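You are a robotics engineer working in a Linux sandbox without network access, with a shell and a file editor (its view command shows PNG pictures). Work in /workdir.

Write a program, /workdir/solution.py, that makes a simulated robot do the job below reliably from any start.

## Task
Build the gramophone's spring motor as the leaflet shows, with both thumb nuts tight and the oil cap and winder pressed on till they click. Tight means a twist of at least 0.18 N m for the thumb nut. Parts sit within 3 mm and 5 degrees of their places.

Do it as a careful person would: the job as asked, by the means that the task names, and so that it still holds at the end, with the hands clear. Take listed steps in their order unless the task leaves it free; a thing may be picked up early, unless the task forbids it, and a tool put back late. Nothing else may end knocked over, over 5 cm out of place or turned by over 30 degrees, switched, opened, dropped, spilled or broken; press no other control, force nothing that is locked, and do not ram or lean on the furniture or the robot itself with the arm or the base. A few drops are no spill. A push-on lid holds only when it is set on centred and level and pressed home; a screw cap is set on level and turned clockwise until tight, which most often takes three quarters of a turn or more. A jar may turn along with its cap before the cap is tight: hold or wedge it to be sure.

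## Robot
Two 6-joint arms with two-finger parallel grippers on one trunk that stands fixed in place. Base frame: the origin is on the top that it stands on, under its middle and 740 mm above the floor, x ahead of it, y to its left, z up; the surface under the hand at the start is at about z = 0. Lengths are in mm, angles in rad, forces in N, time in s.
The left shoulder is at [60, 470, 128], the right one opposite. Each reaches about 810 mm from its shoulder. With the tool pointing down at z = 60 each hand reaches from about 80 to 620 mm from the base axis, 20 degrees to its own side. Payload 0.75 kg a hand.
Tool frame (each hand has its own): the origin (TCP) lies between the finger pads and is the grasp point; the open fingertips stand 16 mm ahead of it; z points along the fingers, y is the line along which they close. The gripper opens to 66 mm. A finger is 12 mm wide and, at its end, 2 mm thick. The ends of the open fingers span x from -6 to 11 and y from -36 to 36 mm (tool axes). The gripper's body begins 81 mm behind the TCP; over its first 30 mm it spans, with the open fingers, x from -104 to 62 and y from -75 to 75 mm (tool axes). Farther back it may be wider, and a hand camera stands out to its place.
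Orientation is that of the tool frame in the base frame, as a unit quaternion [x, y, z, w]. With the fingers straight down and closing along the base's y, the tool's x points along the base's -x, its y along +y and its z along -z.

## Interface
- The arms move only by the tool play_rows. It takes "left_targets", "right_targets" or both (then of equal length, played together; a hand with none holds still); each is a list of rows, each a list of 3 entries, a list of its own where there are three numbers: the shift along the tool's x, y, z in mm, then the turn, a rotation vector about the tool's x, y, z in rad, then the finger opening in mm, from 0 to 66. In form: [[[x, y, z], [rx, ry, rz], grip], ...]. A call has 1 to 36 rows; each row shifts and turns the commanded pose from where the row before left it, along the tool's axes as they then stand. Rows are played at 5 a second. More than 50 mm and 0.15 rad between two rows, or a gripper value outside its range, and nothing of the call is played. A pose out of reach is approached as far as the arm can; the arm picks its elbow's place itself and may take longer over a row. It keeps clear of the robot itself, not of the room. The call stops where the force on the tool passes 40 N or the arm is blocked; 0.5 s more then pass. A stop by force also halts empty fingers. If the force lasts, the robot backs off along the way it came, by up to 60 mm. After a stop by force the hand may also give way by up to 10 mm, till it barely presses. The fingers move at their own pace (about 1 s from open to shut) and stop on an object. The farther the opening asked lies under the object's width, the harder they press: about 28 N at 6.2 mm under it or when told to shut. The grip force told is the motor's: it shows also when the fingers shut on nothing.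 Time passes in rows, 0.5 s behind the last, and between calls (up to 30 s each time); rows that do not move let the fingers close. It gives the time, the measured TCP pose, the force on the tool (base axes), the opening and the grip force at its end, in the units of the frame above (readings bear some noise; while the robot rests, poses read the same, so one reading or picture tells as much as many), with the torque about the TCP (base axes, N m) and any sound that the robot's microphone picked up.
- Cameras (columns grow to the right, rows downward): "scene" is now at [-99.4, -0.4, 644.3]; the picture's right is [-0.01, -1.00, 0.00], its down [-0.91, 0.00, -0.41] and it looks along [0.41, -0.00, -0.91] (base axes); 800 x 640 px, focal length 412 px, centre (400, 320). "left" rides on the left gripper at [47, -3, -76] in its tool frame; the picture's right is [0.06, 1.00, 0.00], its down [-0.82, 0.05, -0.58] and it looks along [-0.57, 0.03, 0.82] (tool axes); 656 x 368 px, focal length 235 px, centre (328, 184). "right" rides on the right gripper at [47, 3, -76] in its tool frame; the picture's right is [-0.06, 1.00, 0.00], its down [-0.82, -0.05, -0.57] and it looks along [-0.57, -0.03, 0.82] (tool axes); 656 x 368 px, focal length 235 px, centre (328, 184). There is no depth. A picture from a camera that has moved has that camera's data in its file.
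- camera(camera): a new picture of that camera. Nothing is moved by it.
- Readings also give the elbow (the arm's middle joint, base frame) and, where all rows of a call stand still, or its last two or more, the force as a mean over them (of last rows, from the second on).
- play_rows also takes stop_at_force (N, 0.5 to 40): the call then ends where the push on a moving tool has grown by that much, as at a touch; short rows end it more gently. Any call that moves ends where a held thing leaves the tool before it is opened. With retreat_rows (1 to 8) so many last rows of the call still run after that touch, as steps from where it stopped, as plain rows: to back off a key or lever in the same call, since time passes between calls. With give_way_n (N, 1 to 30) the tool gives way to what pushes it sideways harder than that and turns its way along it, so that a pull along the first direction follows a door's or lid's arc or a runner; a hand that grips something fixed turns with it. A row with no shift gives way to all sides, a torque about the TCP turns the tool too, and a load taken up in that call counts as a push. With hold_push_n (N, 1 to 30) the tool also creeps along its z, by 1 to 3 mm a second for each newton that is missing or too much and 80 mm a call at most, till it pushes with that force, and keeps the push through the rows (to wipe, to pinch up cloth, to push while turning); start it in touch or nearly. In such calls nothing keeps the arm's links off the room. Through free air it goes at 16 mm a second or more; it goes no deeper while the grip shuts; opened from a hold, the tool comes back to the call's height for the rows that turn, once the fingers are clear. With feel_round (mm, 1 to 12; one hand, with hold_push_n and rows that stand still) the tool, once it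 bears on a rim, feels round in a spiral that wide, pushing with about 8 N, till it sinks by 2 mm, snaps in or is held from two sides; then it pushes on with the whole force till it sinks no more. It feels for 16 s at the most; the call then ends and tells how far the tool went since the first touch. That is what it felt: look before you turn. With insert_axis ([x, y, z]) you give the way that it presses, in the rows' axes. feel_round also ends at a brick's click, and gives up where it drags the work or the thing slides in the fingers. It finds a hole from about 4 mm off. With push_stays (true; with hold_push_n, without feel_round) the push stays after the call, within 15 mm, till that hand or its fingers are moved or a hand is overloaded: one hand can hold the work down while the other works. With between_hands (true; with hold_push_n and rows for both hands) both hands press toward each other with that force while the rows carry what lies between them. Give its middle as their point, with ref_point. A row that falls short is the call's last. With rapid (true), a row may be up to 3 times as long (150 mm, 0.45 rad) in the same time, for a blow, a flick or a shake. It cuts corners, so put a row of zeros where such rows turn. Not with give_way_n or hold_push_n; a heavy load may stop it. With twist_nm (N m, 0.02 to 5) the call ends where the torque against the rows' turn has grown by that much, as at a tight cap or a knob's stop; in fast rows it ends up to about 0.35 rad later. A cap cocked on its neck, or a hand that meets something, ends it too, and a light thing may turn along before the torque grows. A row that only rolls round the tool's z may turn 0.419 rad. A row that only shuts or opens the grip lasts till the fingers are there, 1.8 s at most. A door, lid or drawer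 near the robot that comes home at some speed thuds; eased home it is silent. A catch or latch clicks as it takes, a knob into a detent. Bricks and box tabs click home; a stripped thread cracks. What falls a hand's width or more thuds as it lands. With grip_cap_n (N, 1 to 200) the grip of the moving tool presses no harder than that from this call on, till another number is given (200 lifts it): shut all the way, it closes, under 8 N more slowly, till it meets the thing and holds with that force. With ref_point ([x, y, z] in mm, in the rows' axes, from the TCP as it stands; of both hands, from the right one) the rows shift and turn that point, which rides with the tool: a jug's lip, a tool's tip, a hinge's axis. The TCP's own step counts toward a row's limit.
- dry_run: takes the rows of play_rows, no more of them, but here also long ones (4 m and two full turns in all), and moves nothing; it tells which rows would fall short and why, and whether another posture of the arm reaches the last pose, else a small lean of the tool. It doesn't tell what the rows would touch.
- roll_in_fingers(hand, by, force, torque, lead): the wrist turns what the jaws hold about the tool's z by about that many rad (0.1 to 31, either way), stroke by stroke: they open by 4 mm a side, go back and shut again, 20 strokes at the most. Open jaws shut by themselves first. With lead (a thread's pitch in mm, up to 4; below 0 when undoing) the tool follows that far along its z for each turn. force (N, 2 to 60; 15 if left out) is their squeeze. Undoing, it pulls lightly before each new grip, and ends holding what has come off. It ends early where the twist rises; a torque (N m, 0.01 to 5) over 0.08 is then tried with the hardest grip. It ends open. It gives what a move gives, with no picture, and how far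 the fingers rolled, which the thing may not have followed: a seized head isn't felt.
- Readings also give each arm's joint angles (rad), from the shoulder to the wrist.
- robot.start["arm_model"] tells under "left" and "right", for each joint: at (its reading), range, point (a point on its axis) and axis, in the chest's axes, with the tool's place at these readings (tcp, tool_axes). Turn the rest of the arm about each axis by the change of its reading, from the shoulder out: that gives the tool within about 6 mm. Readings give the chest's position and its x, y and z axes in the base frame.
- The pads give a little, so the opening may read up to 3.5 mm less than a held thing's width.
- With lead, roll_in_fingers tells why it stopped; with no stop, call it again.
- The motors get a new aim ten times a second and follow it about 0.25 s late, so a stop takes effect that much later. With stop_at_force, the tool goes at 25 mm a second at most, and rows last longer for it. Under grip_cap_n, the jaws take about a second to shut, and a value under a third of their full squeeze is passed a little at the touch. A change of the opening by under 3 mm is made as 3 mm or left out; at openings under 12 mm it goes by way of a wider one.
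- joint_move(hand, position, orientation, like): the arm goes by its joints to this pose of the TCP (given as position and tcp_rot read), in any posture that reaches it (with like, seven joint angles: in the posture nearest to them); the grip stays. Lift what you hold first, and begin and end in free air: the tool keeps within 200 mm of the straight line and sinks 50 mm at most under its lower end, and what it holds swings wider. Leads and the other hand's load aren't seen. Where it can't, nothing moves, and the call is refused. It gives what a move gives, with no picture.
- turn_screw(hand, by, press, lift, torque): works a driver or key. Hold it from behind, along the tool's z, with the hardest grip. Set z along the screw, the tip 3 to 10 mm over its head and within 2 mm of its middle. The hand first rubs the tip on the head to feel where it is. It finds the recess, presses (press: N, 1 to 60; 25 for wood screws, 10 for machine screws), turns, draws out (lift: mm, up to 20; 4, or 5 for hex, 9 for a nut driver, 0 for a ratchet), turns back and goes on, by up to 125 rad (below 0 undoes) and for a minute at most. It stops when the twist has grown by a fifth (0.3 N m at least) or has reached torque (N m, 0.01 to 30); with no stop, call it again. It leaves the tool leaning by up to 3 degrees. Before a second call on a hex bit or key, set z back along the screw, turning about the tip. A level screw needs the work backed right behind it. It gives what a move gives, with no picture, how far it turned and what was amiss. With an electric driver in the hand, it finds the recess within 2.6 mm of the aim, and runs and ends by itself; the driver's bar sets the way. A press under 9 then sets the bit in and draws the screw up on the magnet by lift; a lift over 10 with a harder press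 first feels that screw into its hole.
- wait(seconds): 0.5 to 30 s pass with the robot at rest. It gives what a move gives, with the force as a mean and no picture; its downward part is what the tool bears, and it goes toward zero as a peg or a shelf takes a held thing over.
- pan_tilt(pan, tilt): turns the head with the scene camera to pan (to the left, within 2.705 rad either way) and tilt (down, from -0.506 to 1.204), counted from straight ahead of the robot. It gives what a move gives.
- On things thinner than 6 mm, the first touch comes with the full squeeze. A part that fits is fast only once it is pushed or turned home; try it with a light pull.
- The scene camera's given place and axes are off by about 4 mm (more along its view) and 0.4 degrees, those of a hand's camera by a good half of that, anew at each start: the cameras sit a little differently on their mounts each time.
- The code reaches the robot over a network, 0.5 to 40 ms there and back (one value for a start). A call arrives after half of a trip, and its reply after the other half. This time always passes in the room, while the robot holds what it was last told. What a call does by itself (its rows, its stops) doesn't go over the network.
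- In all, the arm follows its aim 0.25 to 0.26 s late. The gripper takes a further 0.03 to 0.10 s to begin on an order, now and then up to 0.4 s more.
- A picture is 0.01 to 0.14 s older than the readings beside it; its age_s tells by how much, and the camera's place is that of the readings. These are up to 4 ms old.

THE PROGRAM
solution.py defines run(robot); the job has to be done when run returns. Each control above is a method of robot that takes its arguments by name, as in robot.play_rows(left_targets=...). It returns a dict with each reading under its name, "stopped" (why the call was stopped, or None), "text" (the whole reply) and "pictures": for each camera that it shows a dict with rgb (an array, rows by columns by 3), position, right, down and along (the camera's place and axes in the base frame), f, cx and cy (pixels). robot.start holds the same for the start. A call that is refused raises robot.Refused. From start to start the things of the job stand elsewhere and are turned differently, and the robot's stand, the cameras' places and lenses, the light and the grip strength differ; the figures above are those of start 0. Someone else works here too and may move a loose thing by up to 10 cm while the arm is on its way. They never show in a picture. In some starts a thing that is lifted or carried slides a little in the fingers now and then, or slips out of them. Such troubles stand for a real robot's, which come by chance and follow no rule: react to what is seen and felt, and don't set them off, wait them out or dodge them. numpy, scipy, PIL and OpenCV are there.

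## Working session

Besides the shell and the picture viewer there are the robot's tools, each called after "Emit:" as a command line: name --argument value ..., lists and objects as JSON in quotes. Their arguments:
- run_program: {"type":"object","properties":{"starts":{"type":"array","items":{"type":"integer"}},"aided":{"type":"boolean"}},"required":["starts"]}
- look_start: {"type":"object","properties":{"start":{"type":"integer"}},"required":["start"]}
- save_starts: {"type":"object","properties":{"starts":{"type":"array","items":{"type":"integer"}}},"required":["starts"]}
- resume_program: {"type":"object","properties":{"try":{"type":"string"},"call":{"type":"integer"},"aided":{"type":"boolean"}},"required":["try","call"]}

Start 0 reads:
t: 0.0
left_position: [328.8, 126.7, 218.0]
left_tcp_rot: [0.002, 1.0, 0.006, -0.005]
left_contact_force: [0.3, 0.1, -0.3]
left_wrist_torque: [0.02, -0.01, 0.02]
left_opening: 66.0
left_finger_force: 0.1
left_joint angles: [0.906, 0.279, 0.0, 1.232, 0.0, 1.646, 0.902]
left_elbow: [145.9, 360.0, 400.0]
right_position: [274.2, -90.3, 261.6]
right_tcp_rot: [-0.003, 1.0, -0.007, -0.003]
right_contact_force: [0.8, 0.0, 0.6]
right_wrist_torque: [0.04, 0.0, -0.02]
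right_opening: 66.0
right_finger_force: 0.0
right_joint angles: [1.058, 0.302, 0.0, 1.052, 0.0, 1.805, 1.052]
right_elbow: [132.1, -343.1, 397.0]
chest position: [-0.0, -0.1, 127.9]
chest axes: [[1.0, 0.0004, 0.0], [-0.0004, 1.0, 0.0], [0.0, 0.0, 1.0]]
head pan, tilt: [-0.005, 1.143]
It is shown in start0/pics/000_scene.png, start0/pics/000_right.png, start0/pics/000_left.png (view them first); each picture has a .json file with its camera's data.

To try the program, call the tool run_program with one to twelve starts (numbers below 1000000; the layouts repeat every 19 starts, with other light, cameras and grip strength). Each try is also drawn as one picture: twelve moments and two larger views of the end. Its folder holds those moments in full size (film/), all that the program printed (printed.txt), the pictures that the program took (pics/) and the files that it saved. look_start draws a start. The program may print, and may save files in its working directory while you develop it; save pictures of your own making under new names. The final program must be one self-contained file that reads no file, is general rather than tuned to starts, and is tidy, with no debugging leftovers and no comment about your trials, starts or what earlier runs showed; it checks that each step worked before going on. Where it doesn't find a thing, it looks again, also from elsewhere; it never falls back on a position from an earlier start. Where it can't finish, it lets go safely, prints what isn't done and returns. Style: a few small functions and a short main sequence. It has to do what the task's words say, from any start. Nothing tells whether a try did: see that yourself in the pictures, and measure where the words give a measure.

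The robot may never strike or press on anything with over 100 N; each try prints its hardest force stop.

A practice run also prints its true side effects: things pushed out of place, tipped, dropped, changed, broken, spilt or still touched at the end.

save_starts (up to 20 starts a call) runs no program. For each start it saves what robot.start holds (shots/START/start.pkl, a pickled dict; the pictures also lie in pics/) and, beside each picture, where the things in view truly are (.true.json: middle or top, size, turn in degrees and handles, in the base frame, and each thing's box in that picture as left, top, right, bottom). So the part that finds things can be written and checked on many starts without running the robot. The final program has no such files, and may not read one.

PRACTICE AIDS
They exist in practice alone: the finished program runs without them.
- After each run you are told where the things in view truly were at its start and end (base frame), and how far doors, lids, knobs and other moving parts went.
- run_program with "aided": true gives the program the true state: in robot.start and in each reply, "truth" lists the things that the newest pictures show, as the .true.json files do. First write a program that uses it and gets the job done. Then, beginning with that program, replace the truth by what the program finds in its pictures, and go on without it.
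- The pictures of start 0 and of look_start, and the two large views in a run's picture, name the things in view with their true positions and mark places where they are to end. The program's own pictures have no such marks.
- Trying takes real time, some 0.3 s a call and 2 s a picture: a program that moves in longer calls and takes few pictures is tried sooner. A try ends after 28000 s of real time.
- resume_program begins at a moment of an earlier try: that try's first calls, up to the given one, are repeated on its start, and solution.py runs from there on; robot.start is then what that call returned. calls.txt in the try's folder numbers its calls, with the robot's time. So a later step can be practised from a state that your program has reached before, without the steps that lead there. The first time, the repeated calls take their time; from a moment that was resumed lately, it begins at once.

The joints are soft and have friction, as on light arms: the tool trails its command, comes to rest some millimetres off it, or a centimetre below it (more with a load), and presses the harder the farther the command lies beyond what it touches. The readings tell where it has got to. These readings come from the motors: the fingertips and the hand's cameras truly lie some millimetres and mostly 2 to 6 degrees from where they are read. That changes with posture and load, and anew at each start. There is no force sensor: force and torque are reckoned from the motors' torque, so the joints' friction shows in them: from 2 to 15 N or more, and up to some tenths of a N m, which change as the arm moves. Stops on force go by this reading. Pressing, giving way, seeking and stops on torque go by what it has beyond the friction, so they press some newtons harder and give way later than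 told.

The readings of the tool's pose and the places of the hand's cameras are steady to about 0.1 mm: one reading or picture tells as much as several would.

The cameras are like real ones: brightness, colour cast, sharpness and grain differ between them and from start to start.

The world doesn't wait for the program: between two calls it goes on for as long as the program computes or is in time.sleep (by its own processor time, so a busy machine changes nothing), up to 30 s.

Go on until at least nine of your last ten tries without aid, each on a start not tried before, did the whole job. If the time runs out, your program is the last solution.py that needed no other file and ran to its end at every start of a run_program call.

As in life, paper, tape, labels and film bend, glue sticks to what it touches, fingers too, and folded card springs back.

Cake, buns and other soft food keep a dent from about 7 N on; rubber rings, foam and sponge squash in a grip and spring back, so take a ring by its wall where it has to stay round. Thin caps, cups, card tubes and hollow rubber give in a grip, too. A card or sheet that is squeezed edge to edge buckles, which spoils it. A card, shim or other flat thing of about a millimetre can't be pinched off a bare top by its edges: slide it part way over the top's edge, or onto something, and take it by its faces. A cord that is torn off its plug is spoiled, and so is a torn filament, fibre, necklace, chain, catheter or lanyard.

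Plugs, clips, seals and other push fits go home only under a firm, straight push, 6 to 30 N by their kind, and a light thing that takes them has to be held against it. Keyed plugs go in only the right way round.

```bash
cd /workdir; ls -laR . | head -50; cat start0/pics/*.json; nproc; free -g; python3 -V
```

```text
.:
total 16
drwxr-xr-x  4 agent agent 4096 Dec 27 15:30 .
drwxr-xr-x 22 root  root  4096 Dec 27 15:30 ..
drwxr-xr-x  2 agent agent 4096 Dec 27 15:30 pics
drwxr-xr-x  3 agent agent 4096 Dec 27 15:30 start0

./pics:
total 8
drwxr-xr-x 2 agent agent 4096 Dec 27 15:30 .
drwxr-xr-x 4 agent agent 4096 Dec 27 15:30 ..

./start0:
total 12
drwxr-xr-x 3 agent agent 4096 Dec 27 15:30 .
drwxr-xr-x 4 agent agent 4096 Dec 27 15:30 ..
drwxr-xr-x 2 agent agent 4096 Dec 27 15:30 pics

./start0/pics:
total 1456
drwxr-xr-x 2 agent agent   4096 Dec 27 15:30 .
drwxr-xr-x 3 agent agent   4096 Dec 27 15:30 ..
-rw-r--r-- 1 agent agent    195 Jan  1  1970 000_left.json
-rw-r--r-- 1 agent agent 294718 Jan  1  1970 000_left.png
-rw-r--r-- 1 agent agent    195 Jan  1  1970 000_right.json
-rw-r--r-- 1 agent agent 371654 Jan  1  1970 000_right.png
-rw-r--r-- 1 agent agent    190 Jan  1  1970 000_scene.json
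-rw-r--r-- 1 agent agent 800594 Jan  1  1970 000_scene.png
{"position": [282.5, 122.9, 294.1], "right": [-0.0541, 0.9985, 0.0132], "down": [0.8227, 0.0371, 0.5673], "along": [0.5659, 0.0416, -0.8234], "f": 235.3, "cx": 328.0, "cy": 184.0, "age_s": 0.049}{"position": [228.5, -86.7, 338.3], "right": [0.058, 0.9983, -0.0134], "down": [0.8213, -0.0401, 0.5691], "along": [0.5676, -0.044, -0.8221], "f": 235.3, "cx": 328.0, "cy": 184.0, "age_s": 0.047}{"position": [-99.4, -0.4, 644.3], "right": [-0.005, -1.0, 0.0], "down": [-0.9098, 0.0045, -0.415], "along": [0.4149, -0.0021, -0.9098], "f": 412.3, "cx": 400.0, "cy": 320.0, "age_s": 0.042}2
               total        used        free      shared  buff/cache   available
Mem:               3           0           3           0           0           3
Swap:              0           0           0
Python 3.13.15
```

View /workdir/start0/pics/000_scene.png

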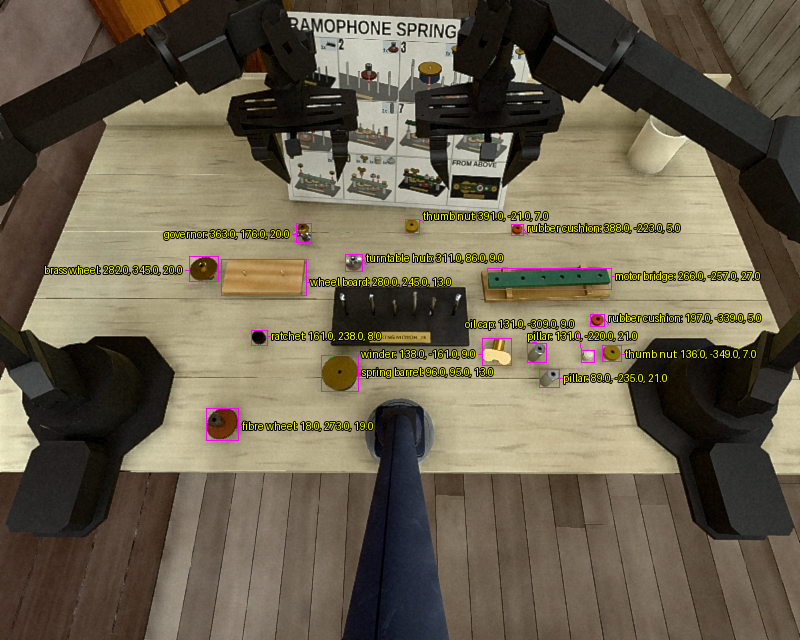

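View /workdir/start0/pics/000_right.png

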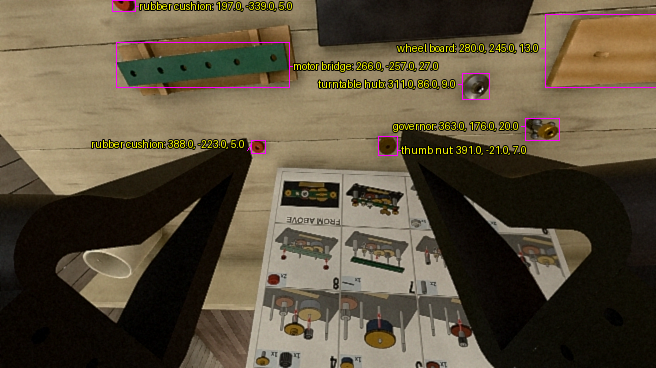

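View /workdir/start0/pics/000_left.png

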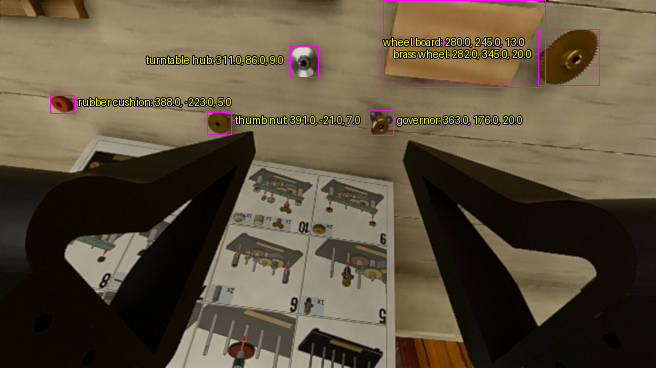

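Emit:
save_starts --starts '[0,1,2,3,4,5,6,7,8,9,10,11,12,13,14,15,16,17,18]'

```text
shots/0: start.pkl, pics/000_scene.true.json, pics/000_right.true.json, pics/000_left.true.json
shots/1: start.pkl, pics/000_scene.true.json, pics/000_right.true.json, pics/000_left.true.json
shots/2: start.pkl, pics/000_scene.true.json, pics/000_right.true.json, pics/000_left.true.json
shots/3: start.pkl, pics/000_scene.true.json, pics/000_right.true.json, pics/000_left.true.json
shots/4: start.pkl, pics/000_scene.true.json, pics/000_right.true.json, pics/000_left.true.json
shots/5: start.pkl, pics/000_scene.true.json, pics/000_right.true.json, pics/000_left.true.json
shots/6: start.pkl, pics/000_scene.true.json, pics/000_right.true.json, pics/000_left.true.json
shots/7: start.pkl, pics/000_scene.true.json, pics/000_right.true.json, pics/000_left.true.json
shots/8: start.pkl, pics/000_scene.true.json, pics/000_right.true.json, pics/000_left.true.json
shots/9: start.pkl, pics/000_scene.true.json, pics/000_right.true.json, pics/000_left.true.json
shots/10: start.pkl, pics/000_scene.true.json, pics/000_right.true.json, pics/000_left.true.json
shots/11: start.pkl, pics/000_scene.true.json, pics/000_right.true.json, pics/000_left.true.json
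shots/12: start.pkl, pics/000_scene.true.json, pics/000_right.true.json, pics/000_left.true.json
shots/13: start.pkl, pics/000_scene.true.json, pics/000_right.true.json, pics/000_left.true.json
shots/14: start.pkl, pics/000_scene.true.json, pics/000_right.true.json, pics/000_left.true.json
shots/15: start.pkl, pics/000_scene.true.json, pics/000_right.true.json, pics/000_left.true.json
shots/16: start.pkl, pics/000_scene.true.json, pics/000_right.true.json, pics/000_left.true.json
shots/17: start.pkl, pics/000_scene.true.json, pics/000_right.true.json, pics/000_left.true.json
shots/18: start.pkl, pics/000_scene.true.json, pics/000_right.true.json, pics/000_left.true.json
```

```bash
cd /workdir; cat shots/0/pics/000_scene.true.json; echo; python3 -c "
import pickle
s=pickle.load(open('shots/0/start.pkl','rb'))
for k,v in s.items():
    if k=='pictures':
        for c,p in v.items(): print(c,{a:(b if a!='rgb' else b.shape) for a,b in p.items()})
    else: print(k,':',v)
"; pip list 2>/dev/null; which gcc g++ cc
```

```text
{"time_s": 0.0, "things": [{"name": "fibre wheel", "centre": [18.0, 273.0, 19.0], "size": [45.0, 45.0, 38.0], "yaw": 120.0, "tilt": 0, "foot_top_z": [0.0, 38.0], "box": [206, 408, 238, 440]}, {"name": "spring barrel", "centre": [96.0, 95.0, 13.0], "size": [55.0, 55.0, 25.0], "yaw": -15.0, "tilt": 0, "foot_top_z": [0.0, 25.0], "box": [321, 355, 358, 391]}, {"name": "brass wheel", "centre": [282.0, 345.0, 20.0], "size": [45.0, 45.0, 40.0], "yaw": -173.0, "tilt": 0, "foot_top_z": [0.0, 41.0], "box": [189, 256, 218, 281]}, {"name": "ratchet", "centre": [161.0, 238.0, 8.0], "size": [22.0, 22.0, 15.0], "yaw": -18.0, "tilt": 0, "foot_top_z": [0.0, 15.0], "box": [251, 330, 267, 345]}, {"name": "governor", "centre": [363.0, 176.0, 20.0], "size": [30.0, 27.0, 40.0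], "yaw": 136.0, "tilt": 0, "foot_top_z": [0.0, 41.0], "box": [296, 223, 311, 242]}, {"name": "motor bridge", "centre": [266.0, -257.0, 27.0], "size": [210.0, 28.0, 9.0], "yaw": -87.0, "tilt": 0, "foot_top_z": [22.0, 31.0], "box": [487, 268, 611, 289]}, {"name": "pillar", "centre": [89.0, -235.0, 21.0], "size": [18.0, 18.0, 42.0], "yaw": -4.0, "tilt": 0, "foot_top_z": [0.0, 42.0], "box": [539, 369, 559, 387]}, {"name": "rubber cushion", "centre": [197.0, -339.0, 5.0], "size": [20.0, 20.0, 9.0], "yaw": -19.0, "tilt": 0, "foot_top_z": [0.0, 9.0], "box": [590, 314, 604, 326]}, {"name": "pillar", "centre": [131.0, -220.0, 21.0], "size": [18.0, 18.0, 42.0], "yaw": -170.0, "tilt": 0, "foot_top_z": [0.0, 42.0], "box": [527, 343, 546, 362]}, {"name": "rubber cushion", "centre": [388.0, -223.0, 5.0], "size": [20.0, 20.0, 9.0], "yaw": -20.0, "tilt": 0, "foot_top_z": [0.0, 9.0], "box": [511, 224, 523, 235]}, {"name": "turntable hub", "centre": [311.0, 86.0, 9.0], "size": [30.0, 30.0, 17.0], "yaw": -33.0, "tilt": 0, "foot_top_z": [0.0, 17.0], "box": [345, 254, 362, 271]}, {"name": "thumb nut", "centre": [136.0, -349.0, 7.0], "size": [26.0, 26.0, 13.0], "yaw": -10.0, "tilt": 0, "foot_top_z": [0.0, 13.0], "box": [602, 345, 621, 361]}, {"name": "thumb nut", "centre": [391.0, -21.0, 7.0], "size": [26.0, 26.0, 13.0], "yaw": 88.0, "tilt": 0, "foot_top_z": [0.0, 13.0], "box": [405, 219, 419, 233]}, {"name": "oil cap", "centre": [131.0, -309.0, 9.0], "size": [16.0, 16.0, 17.0], "yaw": -166.0, "tilt": 0, "foot_top_z": [0.0, 17.0], "box": [581, 350, 594, 362]}, {"name": "winder", "centre": [138.0, -161.0, 9.0], "size": [47.0, 19.0, 39.0], "yaw": -103.0, "tilt": 108, "foot_top_z": [-7.0, 24.0], "box": [482, 338, 511, 365]}, {"name": "wheel board", "centre": [280.0, 245.0, 13.0], "size": [140.0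, 70.0, 26.0], "yaw": -90.0, "tilt": 0, "foot_top_z": [0.0, 26.0], "box": [221, 259, 306, 295]}]}
stopped : None
text : t: 0.0
left_position: [328.8, 126.7, 218.0]
left_tcp_rot: [0.002, 1.0, 0.006, -0.005]
left_contact_force: [0.3, 0.1, -0.3]
left_wrist_torque: [0.02, -0.01, 0.02]
left_opening: 66.0
left_finger_force: 0.1
left_joint angles: [0.906, 0.279, 0.0, 1.232, 0.0, 1.646, 0.902]
left_elbow: [145.9, 360.0, 400.0]
right_position: [274.2, -90.3, 261.6]
right_tcp_rot: [-0.003, 1.0, -0.007, -0.003]
right_contact_force: [0.8, 0.0, 0.6]
right_wrist_torque: [0.04, 0.0, -0.02]
right_opening: 66.0
right_finger_force: 0.0
right_joint angles: [1.058, 0.302, 0.0, 1.052, 0.0, 1.805, 1.052]
right_elbow: [132.1, -343.1, 397.0]
chest position: [-0.0, -0.1, 127.9]
chest axes: [[1.0, 0.0004, 0.0], [-0.0004, 1.0, 0.0], [0.0, 0.0, 1.0]]
head pan, tilt: [-0.005, 1.143]
t : 0.0
left_position : [328.8, 126.7, 218.0]
left_tcp_rot : [0.002, 1.0, 0.006, -0.005]
left_contact_force : [0.3, 0.1, -0.3]
left_wrist_torque : [0.02, -0.01, 0.02]
left_opening : 66.0
left_finger_force : 0.1
left_joint angles : [0.906, 0.279, 0.0, 1.232, 0.0, 1.646, 0.902]
left_elbow : [145.9, 360.0, 400.0]
right_position : [274.2, -90.3, 261.6]
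right_tcp_rot : [-0.003, 1.0, -0.007, -0.003]
right_contact_force : [0.8, 0.0, 0.6]
right_wrist_torque : [0.04, 0.0, -0.02]
right_opening : 66.0
right_finger_force : 0.0
right_joint angles : [1.058, 0.302, 0.0, 1.052, 0.0, 1.805, 1.052]
right_elbow : [132.1, -343.1, 397.0]
chest position : [-0.0, -0.1, 127.9]
chest axes : [[1.0, 0.0004, 0.0], [-0.0004, 1.0, 0.0], [0.0, 0.0, 1.0]]
head pan, tilt : [-0.005, 1.143]
scene {'position': array([-9.940e+01, -4.000e-01,  6.443e+02]), 'right': array([-0.005, -1.   ,  0.   ]), 'down': array([-0.9098,  0.0045, -0.415 ]), 'along': array([ 0.4149, -0.0021, -0.9098]), 'f': 412.3, 'cx': 400.0, 'cy': 320.0, 'age_s': 0.042, 'rgb': (640, 800, 3)}
right {'position': array([228.5, -86.7, 338.3]), 'right': array([ 0.058 ,  0.9983, -0.0134]), 'down': array([ 0.8213, -0.0401,  0.5691]), 'along': array([ 0.5676, -0.044 , -0.8221]), 'f': 235.3, 'cx': 328.0, 'cy': 184.0, 'age_s': 0.047, 'rgb': (368, 656, 3)}
left {'position': array([282.5, 122.9, 294.1]), 'right': array([-0.0541,  0.9985,  0.0132]), 'down': array([0.8227, 0.0371, 0.5673]), 'along': array([ 0.5659,  0.0416, -0.8234]), 'f': 235.3, 'cx': 328.0, 'cy': 184.0, 'age_s': 0.049, 'rgb': (368, 656, 3)}
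arm_model : {'left': {'at': [0.906, 0.27908, 0.0, 1.23255, 0.00052, 1.64637, 0.90216], 'range': [[-3.05433, 3.05433], [-1.81514, 1.22173], [0.0, 0.0], [0.03491, 3.10669], [-3.05433, 3.05433], [-1.8326, 2.19911], [-3.05433, 3.05433]], 'point': [[60.0, 470.0, -48.0], [60.0, 470.0, 0.0], [60.0, 470.0, 0.0], [146.3, 359.9, 272.0], [269.4, 202.8, 283.9], [331.0, 124.2, 289.8], [329.9, 125.5, 185.1]], 'axis': [[0.0, 0.0, -1.0], [0.7871, 0.6168, 0.0], [0.0, 0.0, 0.0], [0.7871, 0.6168, 0.0], [-0.6158, 0.7857, -0.0592], [0.7871, 0.6168, -0.0006], [0.0105, -0.0125, 0.9999]], 'slides': [False, False, False, False, False, False, False], 'tcp': [329.0, 126.7, 90.1], 'tool_axes': [[-0.9999, 0.0032, 0.0098], [0.0033, 0.9999, 0.0125], [-0.0097, 0.0125, -0.9999]]}, 'right': {'at': [1.05697, 0.30159, 0.0, 1.05174, 0.0007, 1.80397, 1.05208], 'range': [[-3.05433, 3.05433], [-1.81514, 1.22173], [0.0, 0.0], [0.03491, 3.10669], [-3.05433, 3.05433], [-1.8326, 2.19911], [-3.05433, 3.05433]], 'point': [[60.0, -470.0, -48.0], [60.0, -470.0, 0.0], [60.0, -470.0, 0.0], [131.7, -342.9, 268.8], [227.7, -172.8, 311.9], [275.7, -87.8, 333.5], [274.9, -89.2, 228.8]], 'axis': [[0.0, 0.0, 1.0], [-0.8709, 0.4915, 0.0], [0.0, 0.0, 0.0], [-0.8709, 0.4915, 0.0], [0.48, 0.8504, 0.2157], [-0.8709, 0.4914, 0.0006], [-0.0082, -0.0134, -0.9999]], 'slides': [False, False, False, False, False, False, False], 'tcp': [274.2, -90.4, 133.8], 'tool_axes': [[-1.0, -0.0041, 0.0075], [-0.0042, 0.9999, -0.0133], [-0.0075, -0.0134, -0.9999]]}}which: no gcc in (/usr/local/sbin:/usr/local/bin:/usr/sbin:/usr/bin:/sbin:/bin)
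which: no g++ in (/usr/local/sbin:/usr/local/bin:/usr/sbin:/usr/bin:/sbin:/bin)
which: no cc in (/usr/local/sbin:/usr/local/bin:/usr/sbin:/usr/bin:/sbin:/bin)
```

View /workdir/shots/1/pics/000_scene.png

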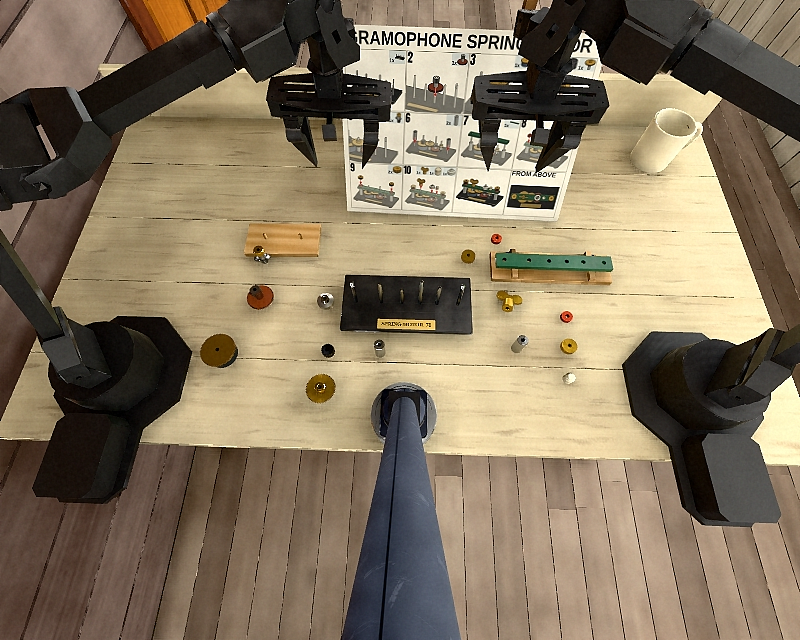

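```bash
cd /workdir; mkdir -p w; python3 -c "
import json,cv2,numpy as np
for s in range(19):
    T=json.load(open(f'shots/{s}/pics/000_scene.true.json'))['things']
    print(s,' | '.join(f\"{t['name'][:9]} {t['centre'][0]:.0f},{t['centre'][1]:.0f},{t['centre'][2]:.0f}\"+(f\" y{t['yaw']:.0f} t{t['tilt']}\" if t['tilt'] or t['name'] in('motor bridge','winder') else '') for t in T))
ims=[cv2.imread(f'shots/{s}/pics/000_scene.png')[150:480,100:700] for s in range(19)]
ims.append(ims[0]*0)
for k in range(2):
    cv2.imwrite(f'w/all{k}.png',np.vstack([np.hstack(ims[k*9+i*3:k*9+i*3+3]) for i in range(3)]))
"; python3 -c "
import numpy,scipy,cv2,PIL;print(numpy.__version__,scipy.__version__,cv2.__version__,PIL.__version__)"; python3 -c "help('modules')" 2>/dev/null | head -100
```

```text
0 fibre whe 18,273,19 | spring ba 96,95,13 | brass whe 282,345,20 | ratchet 161,238,8 | governor 363,176,20 | motor bri 266,-257,27 y-87 t0 | pillar 89,-235,21 | rubber cu 197,-339,5 | pillar 131,-220,21 | rubber cu 388,-223,5 | turntable 311,86,9 | thumb nut 136,-349,7 | thumb nut 391,-21,7 | oil cap 131,-309,9 | winder 138,-161,9 y-103 t108 | wheel boa 280,245,13
1 fibre whe 207,266,19 | spring ba 100,314,13 | brass whe 39,133,20 | ratchet 109,132,8 | governor 290,275,20 | motor bri 286,-266,27 y-90 t0 | pillar 127,-191,21 | rubber cu 187,-285,5 | pillar 111,43,21 | rubber cu 349,-171,5 | turntable 204,147,9 | thumb nut 130,-279,7 | thumb nut 305,-114,7 | oil cap 74,-272,9 | winder 213,-183,9 y73 t108 | leaflet 498,-87,133
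2 fibre whe 84,312,19 | spring ba 196,275,13 | brass whe 277,318,32 | ratchet 455,390,8 | governor 354,220,20 | motor bri 298,-146,27 y-89 t0 | pillar -4,-249,21 | rubber cu 176,-300,5 | pillar 109,-151,21 | rubber cu 380,-153,5 | turntable 326,87,9 | thumb nut 68,-196,7 | thumb nut 131,-237,7 | oil cap 108,100,9 | winder 36,159,9 y-53 t108 | bridge re 298,-146,11
3 fibre whe 58,160,19 | spring ba 194,241,13 | brass whe 351,278,20 | ratchet 85,89,8 | governor 313,138,9 y162 t96 | motor bri 336,-248,27 y-92 t0 | pillar 91,28,21 | rubber cu 232,-237,5 | pillar 48,-255,21 | rubber cu 161,-354,5 | turntable 147,350,9 | thumb nut 315,-1,7 | thumb nut 187,-303,7 | oil cap 293,56,9 | winder 168,-183,9 y171 t108 | mug 570,-530,48
4 fibre whe 57,289,19 | spring ba 150,250,13 | brass whe 290,173,32 | ratchet 100,-31,8 | governor 51,219,20 | motor bri 195,-251,27 y-99 t0 | pillar 398,-46,21 | rubber cu 390,60,5 | pillar 99,-172,21 | rubber cu 18,-191,5 | turntable 328,-53,9 | thumb nut 104,-234,7 | thumb nut 80,-114,7 | oil cap 341,36,9 | winder 34,-281,9 y-142 t108 | leaflet 533,39,133
5 fibre whe 49,169,19 | spring ba 228,375,13 | brass whe 359,199,20 | ratchet 335,-6,8 | governor 120,345,20 | motor bri 337,-275,27 y-76 t0 | pillar 380,52,21 | rubber cu 313,-124,5 | pillar 205,-280,21 | rubber cu 224,-358,5 | turntable 180,172,9 | thumb nut 297,-78,7 | thumb nut 3,-147,7 | oil cap 274,143,9 | winder 81,-285,9 y20 t108 | leaflet 523,45,133
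6 fibre whe 55,123,19 | spring ba 79,316,13 | brass whe 359,337,20 | ratchet 53,-71,8 | governor 42,216,20 | motor bri 283,-232,27 y-90 t0 | pillar 315,29,21 | rubber cu 95,-344,5 | pillar 107,-252,21 | rubber cu 392,140,5 | turntable 162,339,9 | thumb nut 408,-224,7 | thumb nut 198,-240,7 | oil cap 125,-173,9 | winder 297,138,9 y-70 t108 | bridge re 283,-232,11
7 fibre whe 60,118,19 | spring ba 370,277,13 | brass whe 331,175,20 | ratchet 66,314,8 | governor 205,340,20 | motor bri 223,-321,27 y-109 t0 | pillar 364,72,21 | rubber cu 78,-344,5 | pillar 301,-73,21 | rubber cu 462,-281,5 | turntable 98,31,9 | thumb nut -7,-263,7 | thumb nut 78,-24,7 | oil cap 167,239,9 | winder 351,-178,9 y-10 t108 | leaflet 532,49,133
8 fibre whe 329,70,19 | spring ba 177,212,13 | brass whe 45,204,20 | ratchet 67,182,8 | governor 345,279,20 | motor bri 269,-284,27 y-89 t0 | pillar 318,-60,21 | rubber cu 105,-197,5 | pillar 359,-313,21 | rubber cu 55,69,5 | turntable 130,345,9 | thumb nut 170,-159,7 | thumb nut 320,-122,7 | oil cap 203,-239,9 | winder 80,-58,9 y-92 t108 | leaflet 502,17,133
9 fibre whe 62,177,19 | spring ba 175,268,13 | brass whe 329,272,20 | governor 90,-8,20 | motor bri 334,-284,27 y-93 t0 | pillar 309,-142,21 | rubber cu 17,-197,5 | pillar 259,-156,21 | rubber cu 59,-299,5 | turntable 41,-78,9 | thumb nut 292,58,7 | thumb nut 98,-181,7 | oil cap 166,-392,9 | winder 149,-316,9 y-57 t108 | leaflet 506,81,133 | bridge re 334,-284,11
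10 fibre whe 182,199,19 | spring ba 373,362,13 | brass whe 330,127,20 | ratchet 111,-78,8 | governor 206,268,20 | motor bri 256,-269,27 y-94 t0 | pillar 373,-18,21 | rubber cu 324,-224,5 | pillar 117,-274,21 | rubber cu 287,-14,5 | turntable 63,203,9 | thumb nut 92,-331,7 | thumb nut 332,60,7 | oil cap 176,357,9 | winder 368,-94,9 y80 t108 | leaflet 519,-52,133
11 fibre whe 40,166,19 | spring ba 120,320,13 | brass whe 225,283,20 | ratchet 176,173,8 | governor 342,298,20 | motor bri 278,-251,27 y-70 t0 | pillar 414,-314,21 | rubber cu 290,-57,5 | pillar 78,-209,21 | rubber cu 78,-346,5 | turntable 110,184,9 | thumb nut 174,-281,7 | thumb nut -5,-167,7 | oil cap 105,74,9 | winder 170,-377,9 y125 t108 | bridge re 278,-251,11
12 fibre whe 484,301,19 | spring ba 93,254,13 | brass whe 9,250,20 | ratchet 155,329,8 | governor 198,428,20 | motor bri 287,-231,27 y-92 t0 | pillar 153,-301,21 | rubber cu 422,-291,5 | pillar 81,-5,21 | rubber cu 390,48,5 | turntable 127,-161,9 | thumb nut 313,155,7 | thumb nut 296,-63,7 | oil cap 182,-140,9 | winder 54,-247,9 y123 t108 | wheel boa 280,295,13
13 fibre whe 200,299,19 | spring ba 321,-26,13 | brass whe 290,-170,15 y-134 t61 | ratchet 66,65,8 | governor 200,155,32 | motor bri 281,-365,27 y-79 t0 | pillar 42,-221,21 | rubber cu 301,-97,5 | pillar 376,-286,21 | rubber cu 84,-284,5 | turntable 111,-205,9 | thumb nut 177,-252,7 | thumb nut 323,-179,7 | oil cap 96,-41,9 | winder 44,-86,9 y96 t108 | motor bed 200,-100,48
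14 fibre whe 9,198,19 | spring ba 61,276,13 | brass whe 115,198,20 | ratchet 75,130,8 | governor 334,335,20 | motor bri 325,-280,27 y-93 t0 | pillar 245,-310,21 | rubber cu 362,12,5 | pillar 130,-334,21 | rubber cu 64,-161,5 | turntable 142,-287,9 | thumb nut 196,-397,7 | thumb nut 245,-152,7 | oil cap 125,-192,9 | winder 334,-51,9 y-48 t108 | motor bed 200,0,48
15 fibre whe 82,141,19 | spring ba 193,183,13 | brass whe 304,329,32 | ratchet 287,152,8 | governor 66,277,20 | motor bri 295,-276,27 y-90 t0 | pillar 109,-343,21 | rubber cu 360,-245,5 | pillar 20,-102,21 | rubber cu 284,-127,5 | turntable 373,-46,9 | thumb nut 103,-97,7 | thumb nut 325,12,7 | oil cap 19,-198,9 | winder 326,81,9 y161 t108 | leaflet 513,43,133
16 fibre whe 135,237,19 | spring ba 182,360,13 | brass whe 91,133,20 | ratchet 197,186,8 | governor 9,205,20 | motor bri 254,-301,27 y-98 t0 | pillar 88,-275,21 | rubber cu 336,-47,5 | pillar 2,-106,21 | rubber cu 337,-6,5 | turntable 121,-199,9 | thumb nut 156,-321,7 | thumb nut 43,-195,7 | oil cap 319,72,9 | winder 354,-267,9 y74 t108 | leaflet 494,49,133
17 fibre whe 111,309,19 | spring ba 33,219,13 | brass whe 314,298,20 | ratchet 93,112,8 | governor 364,141,20 | motor bri 285,-265,27 y-90 t0 | pillar 53,-110,21 | rubber cu 148,-254,5 | pillar 112,-206,21 | rubber cu 88,-248,5 | turntable 291,95,9 | thumb nut 358,-42,7 | thumb nut 9,-237,7 | oil cap 308,47,9 | winder 95,-2,9 y-11 t108 | leaflet 507,-17,133
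18 fibre whe 260,401,19 | spring ba 164,239,13 | brass whe 352,100,20 | ratchet 101,167,8 | governor 304,268,32 | motor bri 305,-275,27 y-85 t0 | pillar 378,6,21 | rubber cu 313,35,5 | pillar 318,-67,21 | rubber cu 175,-250,5 | turntable 25,-122,9 | thumb nut 76,-303,7 | thumb nut 55,-255,7 | oil cap 128,-298,9 | winder 169,-176,9 y-32 t108 | motor bed 200,0,48
2.3.5 1.16.1 4.12.0 12.3.0

Please wait a moment while I gather a list of all available modules...

OpenGL              _stat               fcntl               readline
PIL                 _statistics         filecmp             reprlib
__future__          _string             fileinput           resource
__hello__           _strptime           fnmatch             rlcompleter
__phello__          _struct             fractions           robot_link
_abc                _suggestions        fsspec              runpy
_aix_support        _symtable           ftplib              sched
_android_support    _sysconfig          functools           scipy
_apple_support      _sysconfigdata__linux_x86_64-linux-gnu gc                  secrets
_ast                _testbuffer         genericpath         select
_asyncio            _testcapi           getopt              selectors
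_bisect             _testclinic         getpass             shelve
_blake2             _testclinic_limited gettext             shlex
_bz2                _testexternalinspection glfw                shutil
_codecs             _testimportmultiple glob                signal
_codecs_cn          _testinternalcapi   graphlib            site
_codecs_hk          _testlimitedcapi    grp                 smtplib
_codecs_iso2022     _testmultiphase     gzip                socket
_codecs_jp          _testsinglephase    hashlib             socketserver
_codecs_kr          _thread             heapq               sqlite3
_codecs_tw          _threading_local    hmac                sre_compile
_collections        _tokenize           html                sre_constants
_collections_abc    _tracemalloc        http                sre_parse
_colorize           _typing             idlelib             ssl
_compat_pickle      _uuid               imaplib             stat
_compression        _warnings           importlib           statistics
_contextvars        _weakref            importlib_resources string
_csv                _weakrefset         inspect             stringprep
_ctypes             _xxtestfuzz         io                  struct
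_ctypes_test        _zoneinfo           ipaddress           subprocess
_curses             abc                 itertools           symtable
_curses_panel       absl                json                sys
_datetime           antigravity         keyword             sysconfig
_dbm                argparse            linecache           syslog
_decimal            array               locale              tabnanny
_elementtree        ast                 logging             tarfile
_functools          asyncio             lzma                tempfile
_gdbm               atexit              mailbox             termios
_hashlib            base64              marshal             test
_heapq              bdb                 math                textwrap
_imp                binascii            mimetypes           this
_interpchannels     bisect              mmap                threading
_interpqueues       builtins            modulefinder        time
_interpreters       bz2                 mujoco              timeit
_io                 cProfile            multiprocessing     tkinter
_ios_support        calendar            netrc               token
_json               cmath               ntpath              tokenize
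_locale             cmd                 nturl2path          tomllib
_lsprof             code                numbers             trace
_lzma               codecs              numpy               traceback
_markupbase         codeop              opcode              tracemalloc
_md5                collections         operator            tty
_multibytecodec     colorsys            optparse            turtle
_multiprocessing    compileall          os                  turtledemo
_opcode             concurrent          pathlib             types
_opcode_metadata    configparser        pdb                 typing
_operator           contextlib          pickle              typing_extensions
_osx_support        contextvars         pickletools         unicodedata
_pickle             copy                pkgutil             unittest
_posixshmem         copyreg             platform            urllib
_posixsubprocess    csv                 plistlib            uuid
_py_abc             ctypes              poplib              venv
_pydatetime         curses              posix               warnings
_pydecimal          cv2                 posixpath           wave
_pyio               dataclasses         pprint              weakref
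_pylong             datetime            profile             webbrowser
_pyrepl             dbm                 pstats              wsgiref
_queue              decimal             pty                 xml
_random             difflib             pwd                 xmlrpc
_sha1               dis                 py_compile          xxlimited
_sha2               doctest             pyclbr              xxlimited_35
_sha3               email               pydoc               xxsubtype
_signal             encodings           pydoc_data          zipapp
_sitebuiltins       ensurepip           pyexpat             zipfile
_socket             enum                queue               zipimport
_sqlite3            errno               quopri              zipp
_sre                etils               random              zlib
_ssl                faulthandler        re                  zoneinfo

Enter any module name to get more help.  Or, type "modules spam" to search
for modules whose name or summary contain the string "spam".
```

View /workdir/w/all0.png

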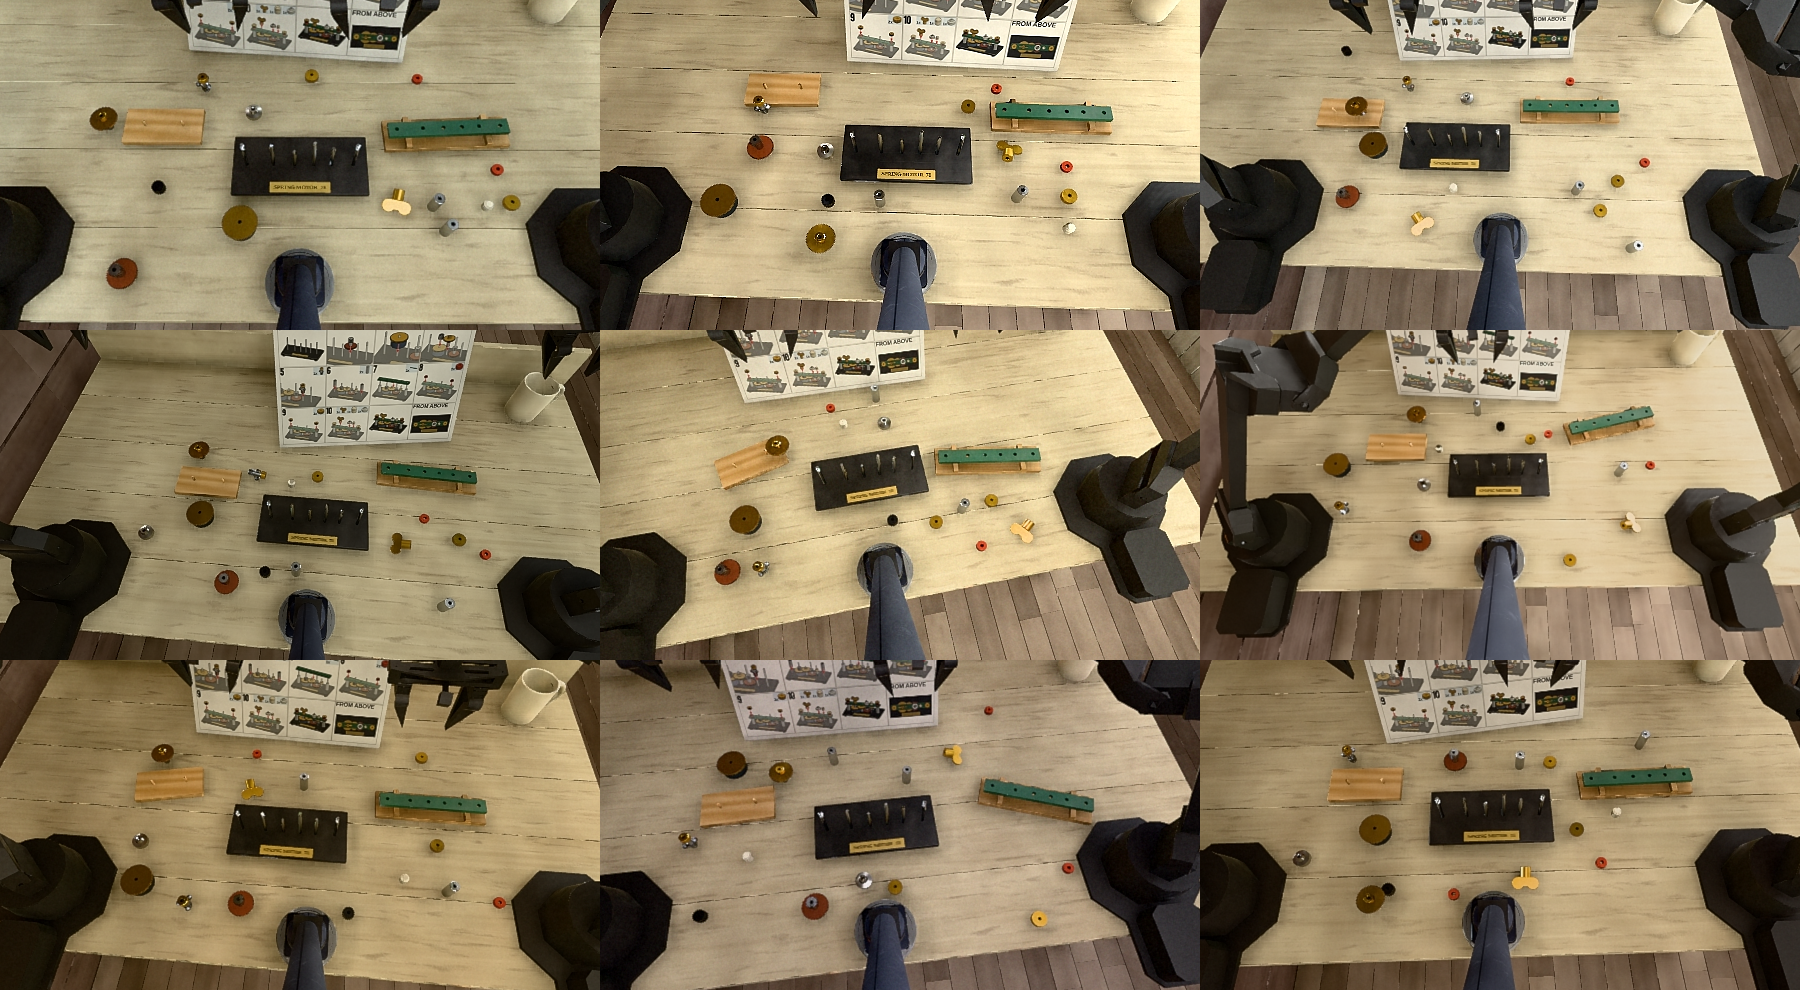

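View /workdir/w/all1.png

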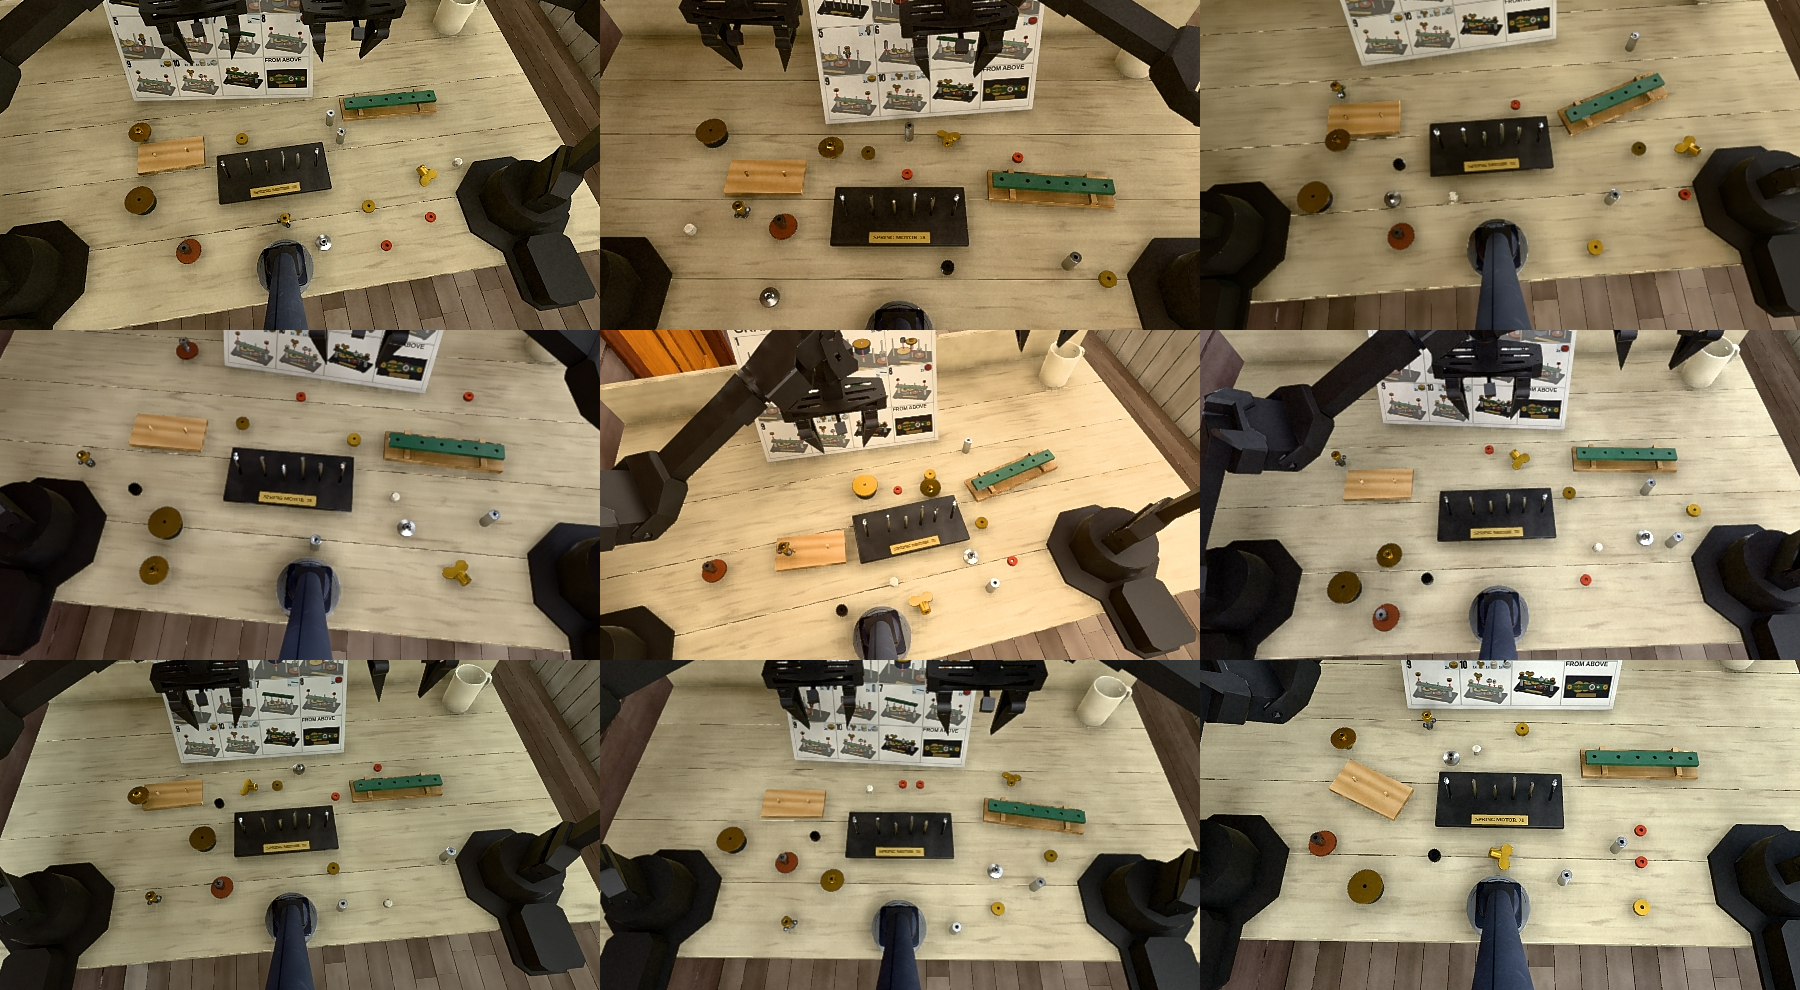

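Emit:
look_start --start 13

```text
t: 0.0
left_position: [288.4, -0.0, 216.5]
left_tcp_rot: [0.002, 1.0, 0.008, -0.004]
left_contact_force: [0.5, -0.7, 1.9]
left_wrist_torque: [0.0, 0.01, -0.03]
left_opening: 66.0
left_finger_force: 0.0
left_joint angles: [1.119, 0.737, 0.0, 0.475, 0.002, 1.95, 1.114]
left_elbow: [167.1, 248.9, 310.1]
right_position: [350.0, -355.6, 307.5]
right_tcp_rot: [0.0, 1.0, -0.002, -0.005]
right_contact_force: [-0.2, 0.1, -0.1]
right_wrist_torque: [0.02, 0.01, -0.01]
right_opening: 66.0
right_finger_force: 0.1
right_joint angles: [0.375, -0.12, 0.0, 1.44, 0.0, 1.833, 0.374]
right_elbow: [81.9, -461.0, 433.1]
chest position: [0.0, -0.0, 128.0]
chest axes: [[1.0, 0.0004, 0.0], [-0.0004, 1.0, 0.0], [0.0, 0.0, 1.0]]
head pan, tilt: [-0.239, 1.042]
pictures: runs/002_start13/pics/000_scene.png, runs/002_start13/pics/000_right.png, runs/002_start13/pics/000_left.png
```

```bash
cd /workdir; cat > dev.py <<'EOF'
import numpy as np, cv2, pickle
from scipy.spatial.transform import Rotation as Rot
np.set_printoptions(precision=2, suppress=True, linewidth=200)
DOWN = np.diag([-1.0, 1.0, -1.0])
def rz(a): return Rot.from_euler('z', a, degrees=True).as_matrix()
def ry(a): return Rot.from_euler('y', a, degrees=True).as_matrix()
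def rx(a): return Rot.from_euler('x', a, degrees=True).as_matrix()
class Dev:
    def __init__(s, robot):
        s.r = robot; s.last = robot.start; s.grip = {'left': 66, 'right': 66}; s.log=[]
    def pose(s, h):
        return np.array(s.last[h+'_position']), Rot.from_quat(s.last[h+'_tcp_rot']).as_matrix()
    def rows(s, p0, R0, p1, R1, g, step=40, astep=0.14):
        rv = Rot.from_matrix(R0.T @ R1).as_rotvec()
        n = max(1, int(np.ceil(max(np.linalg.norm(p1-p0)/step, np.linalg.norm(rv)/astep))))
        out=[]; R=R0.copy()
        for i in range(n):
            out.append([list(map(float,R.T@(p1-p0)/n)), list(map(float,rv/n)), float(g)])
            R = R @ Rot.from_rotvec(rv/n).as_matrix()
        return out
    def go(s, h, p, R=None, g=None, step=40, **kw):
        p0,R0 = s.pose(h)
        if R is None: R=R0
        if g is not None: s.grip[h]=g
        rows = s.rows(p0,R0,np.array(p,float),R,s.grip[h],step)
        for i in range(0,len(rows),36):
            s.last = s.r.play_rows(**{h+'_targets': rows[i:i+36]}, **kw)
        p2,R2 = s.pose(h)
        print(h,'go',np.array(p),'err',p2-p,np.degrees(Rot.from_matrix(R2@R.T).as_rotvec()),'F',s.last[h+'_contact_force'],'stopped',s.last['stopped'],'t',s.last['t'])
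        return s.last
EOF
cat > solution.py <<'EOF'
import sys; sys.path.insert(0,'/workdir')
from dev import *
def run(robot):
    d=Dev(robot)
    print([k for k in dir(robot) if not k.startswith('_')])
    r=d.go('right',[250,-380,260],DOWN)
    print(r['text']); print(r.keys(), r['pictures'].keys())
    d.go('left',[250,380,260],DOWN)
    robot.pan_tilt(pan=0,tilt=0.7)
    r=robot.camera(camera='scene'); print(r['text']); print(r.keys())
    for y in (110,20,-70):
        for x,z in ((420,120),(470,210)):
            d.go('left',[x-40,y,z+40],ry(-15)@DOWN)
            d.go('left',[x,y,z],ry(-15)@DOWN)
            robot.camera(camera='left')
            d.go('left',[x-40,y,z+40],ry(-15)@DOWN)
EOF
cat shots/1/pics/000_scene.true.json | python3 -c "
import json,sys
for t in json.load(sys.stdin)['things'][-2:]: print(t)"; for s in 0 2 13 14; do for c in left right; do python3 -c "
import json
for t in json.load(open('shots/$s/pics/000_$c.true.json'))['things']:
    if t['name'] in ('leaflet','motor bed','bridge rest','wheel board'): print($s,t)"; done; done
```

```text
{'name': 'winder', 'centre': [213.0, -183.0, 9.0], 'size': [47.0, 19.0, 39.0], 'yaw': 73.0, 'tilt': 108, 'foot_top_z': [-7.0, 24.0], 'box': [496, 291, 523, 312]}
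{'name': 'leaflet', 'centre': [498.0, -87.0, 133.0], 'size': [420.0, 193.0, 265.0], 'yaw': -92.0, 'tilt': 0, 'foot_top_z': [0.0, 265.0], 'box': [343, 25, 602, 222]}
0 {'name': 'wheel board', 'centre': [280.0, 245.0, 13.0], 'size': [140.0, 70.0, 26.0], 'yaw': -90.0, 'tilt': 0, 'foot_top_z': [0.0, 26.0], 'box': [383, 0, 545, 87]}
0 {'name': 'wheel board', 'centre': [280.0, 245.0, 13.0], 'size': [140.0, 70.0, 26.0], 'yaw': -90.0, 'tilt': 0, 'foot_top_z': [0.0, 26.0], 'box': [545, 14, 656, 87]}
2 {'name': 'bridge rest', 'centre': [298.0, -146.0, 11.0], 'size': [220.0, 60.0, 22.0], 'yaw': -89.0, 'tilt': 0, 'foot_top_z': [0.0, 22.0], 'box': [0, 50, 180, 102]}
2 {'name': 'bridge rest', 'centre': [298.0, -146.0, 11.0], 'size': [220.0, 60.0, 22.0], 'yaw': -89.0, 'tilt': 0, 'foot_top_z': [0.0, 22.0], 'box': [171, 0, 388, 52]}
13 {'name': 'motor bed', 'centre': [200.0, -100.0, 48.0], 'size': [230.0, 110.0, 95.0], 'yaw': -90.0, 'tilt': 0, 'foot_top_z': [0.0, 95.0], 'box': [96, 0, 347, 34]}
13 {'name': 'motor bed', 'centre': [200.0, -100.0, 48.0], 'size': [230.0, 110.0, 95.0], 'yaw': -90.0, 'tilt': 0, 'foot_top_z': [0.0, 95.0]}
14 {'name': 'motor bed', 'centre': [200.0, 0.0, 48.0], 'size': [230.0, 110.0, 95.0], 'yaw': -90.0, 'tilt': 0, 'foot_top_z': [0.0, 95.0], 'box': [201, 0, 447, 56]}
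14 {'name': 'motor bed', 'centre': [200.0, 0.0, 48.0], 'size': [230.0, 110.0, 95.0], 'yaw': -90.0, 'tilt': 0, 'foot_top_z': [0.0, 95.0], 'box': [389, 0, 567, 32]}
```

```bash
cd /workdir; sed -i 's/for y in (110,20,-70):/for y in (130,30,-70,-150):/' solution.py; sed -i 's/((420,120),(470,210))/((390,70),(430,140),(470,210))/' solution.py
```

```text
(no output)
```

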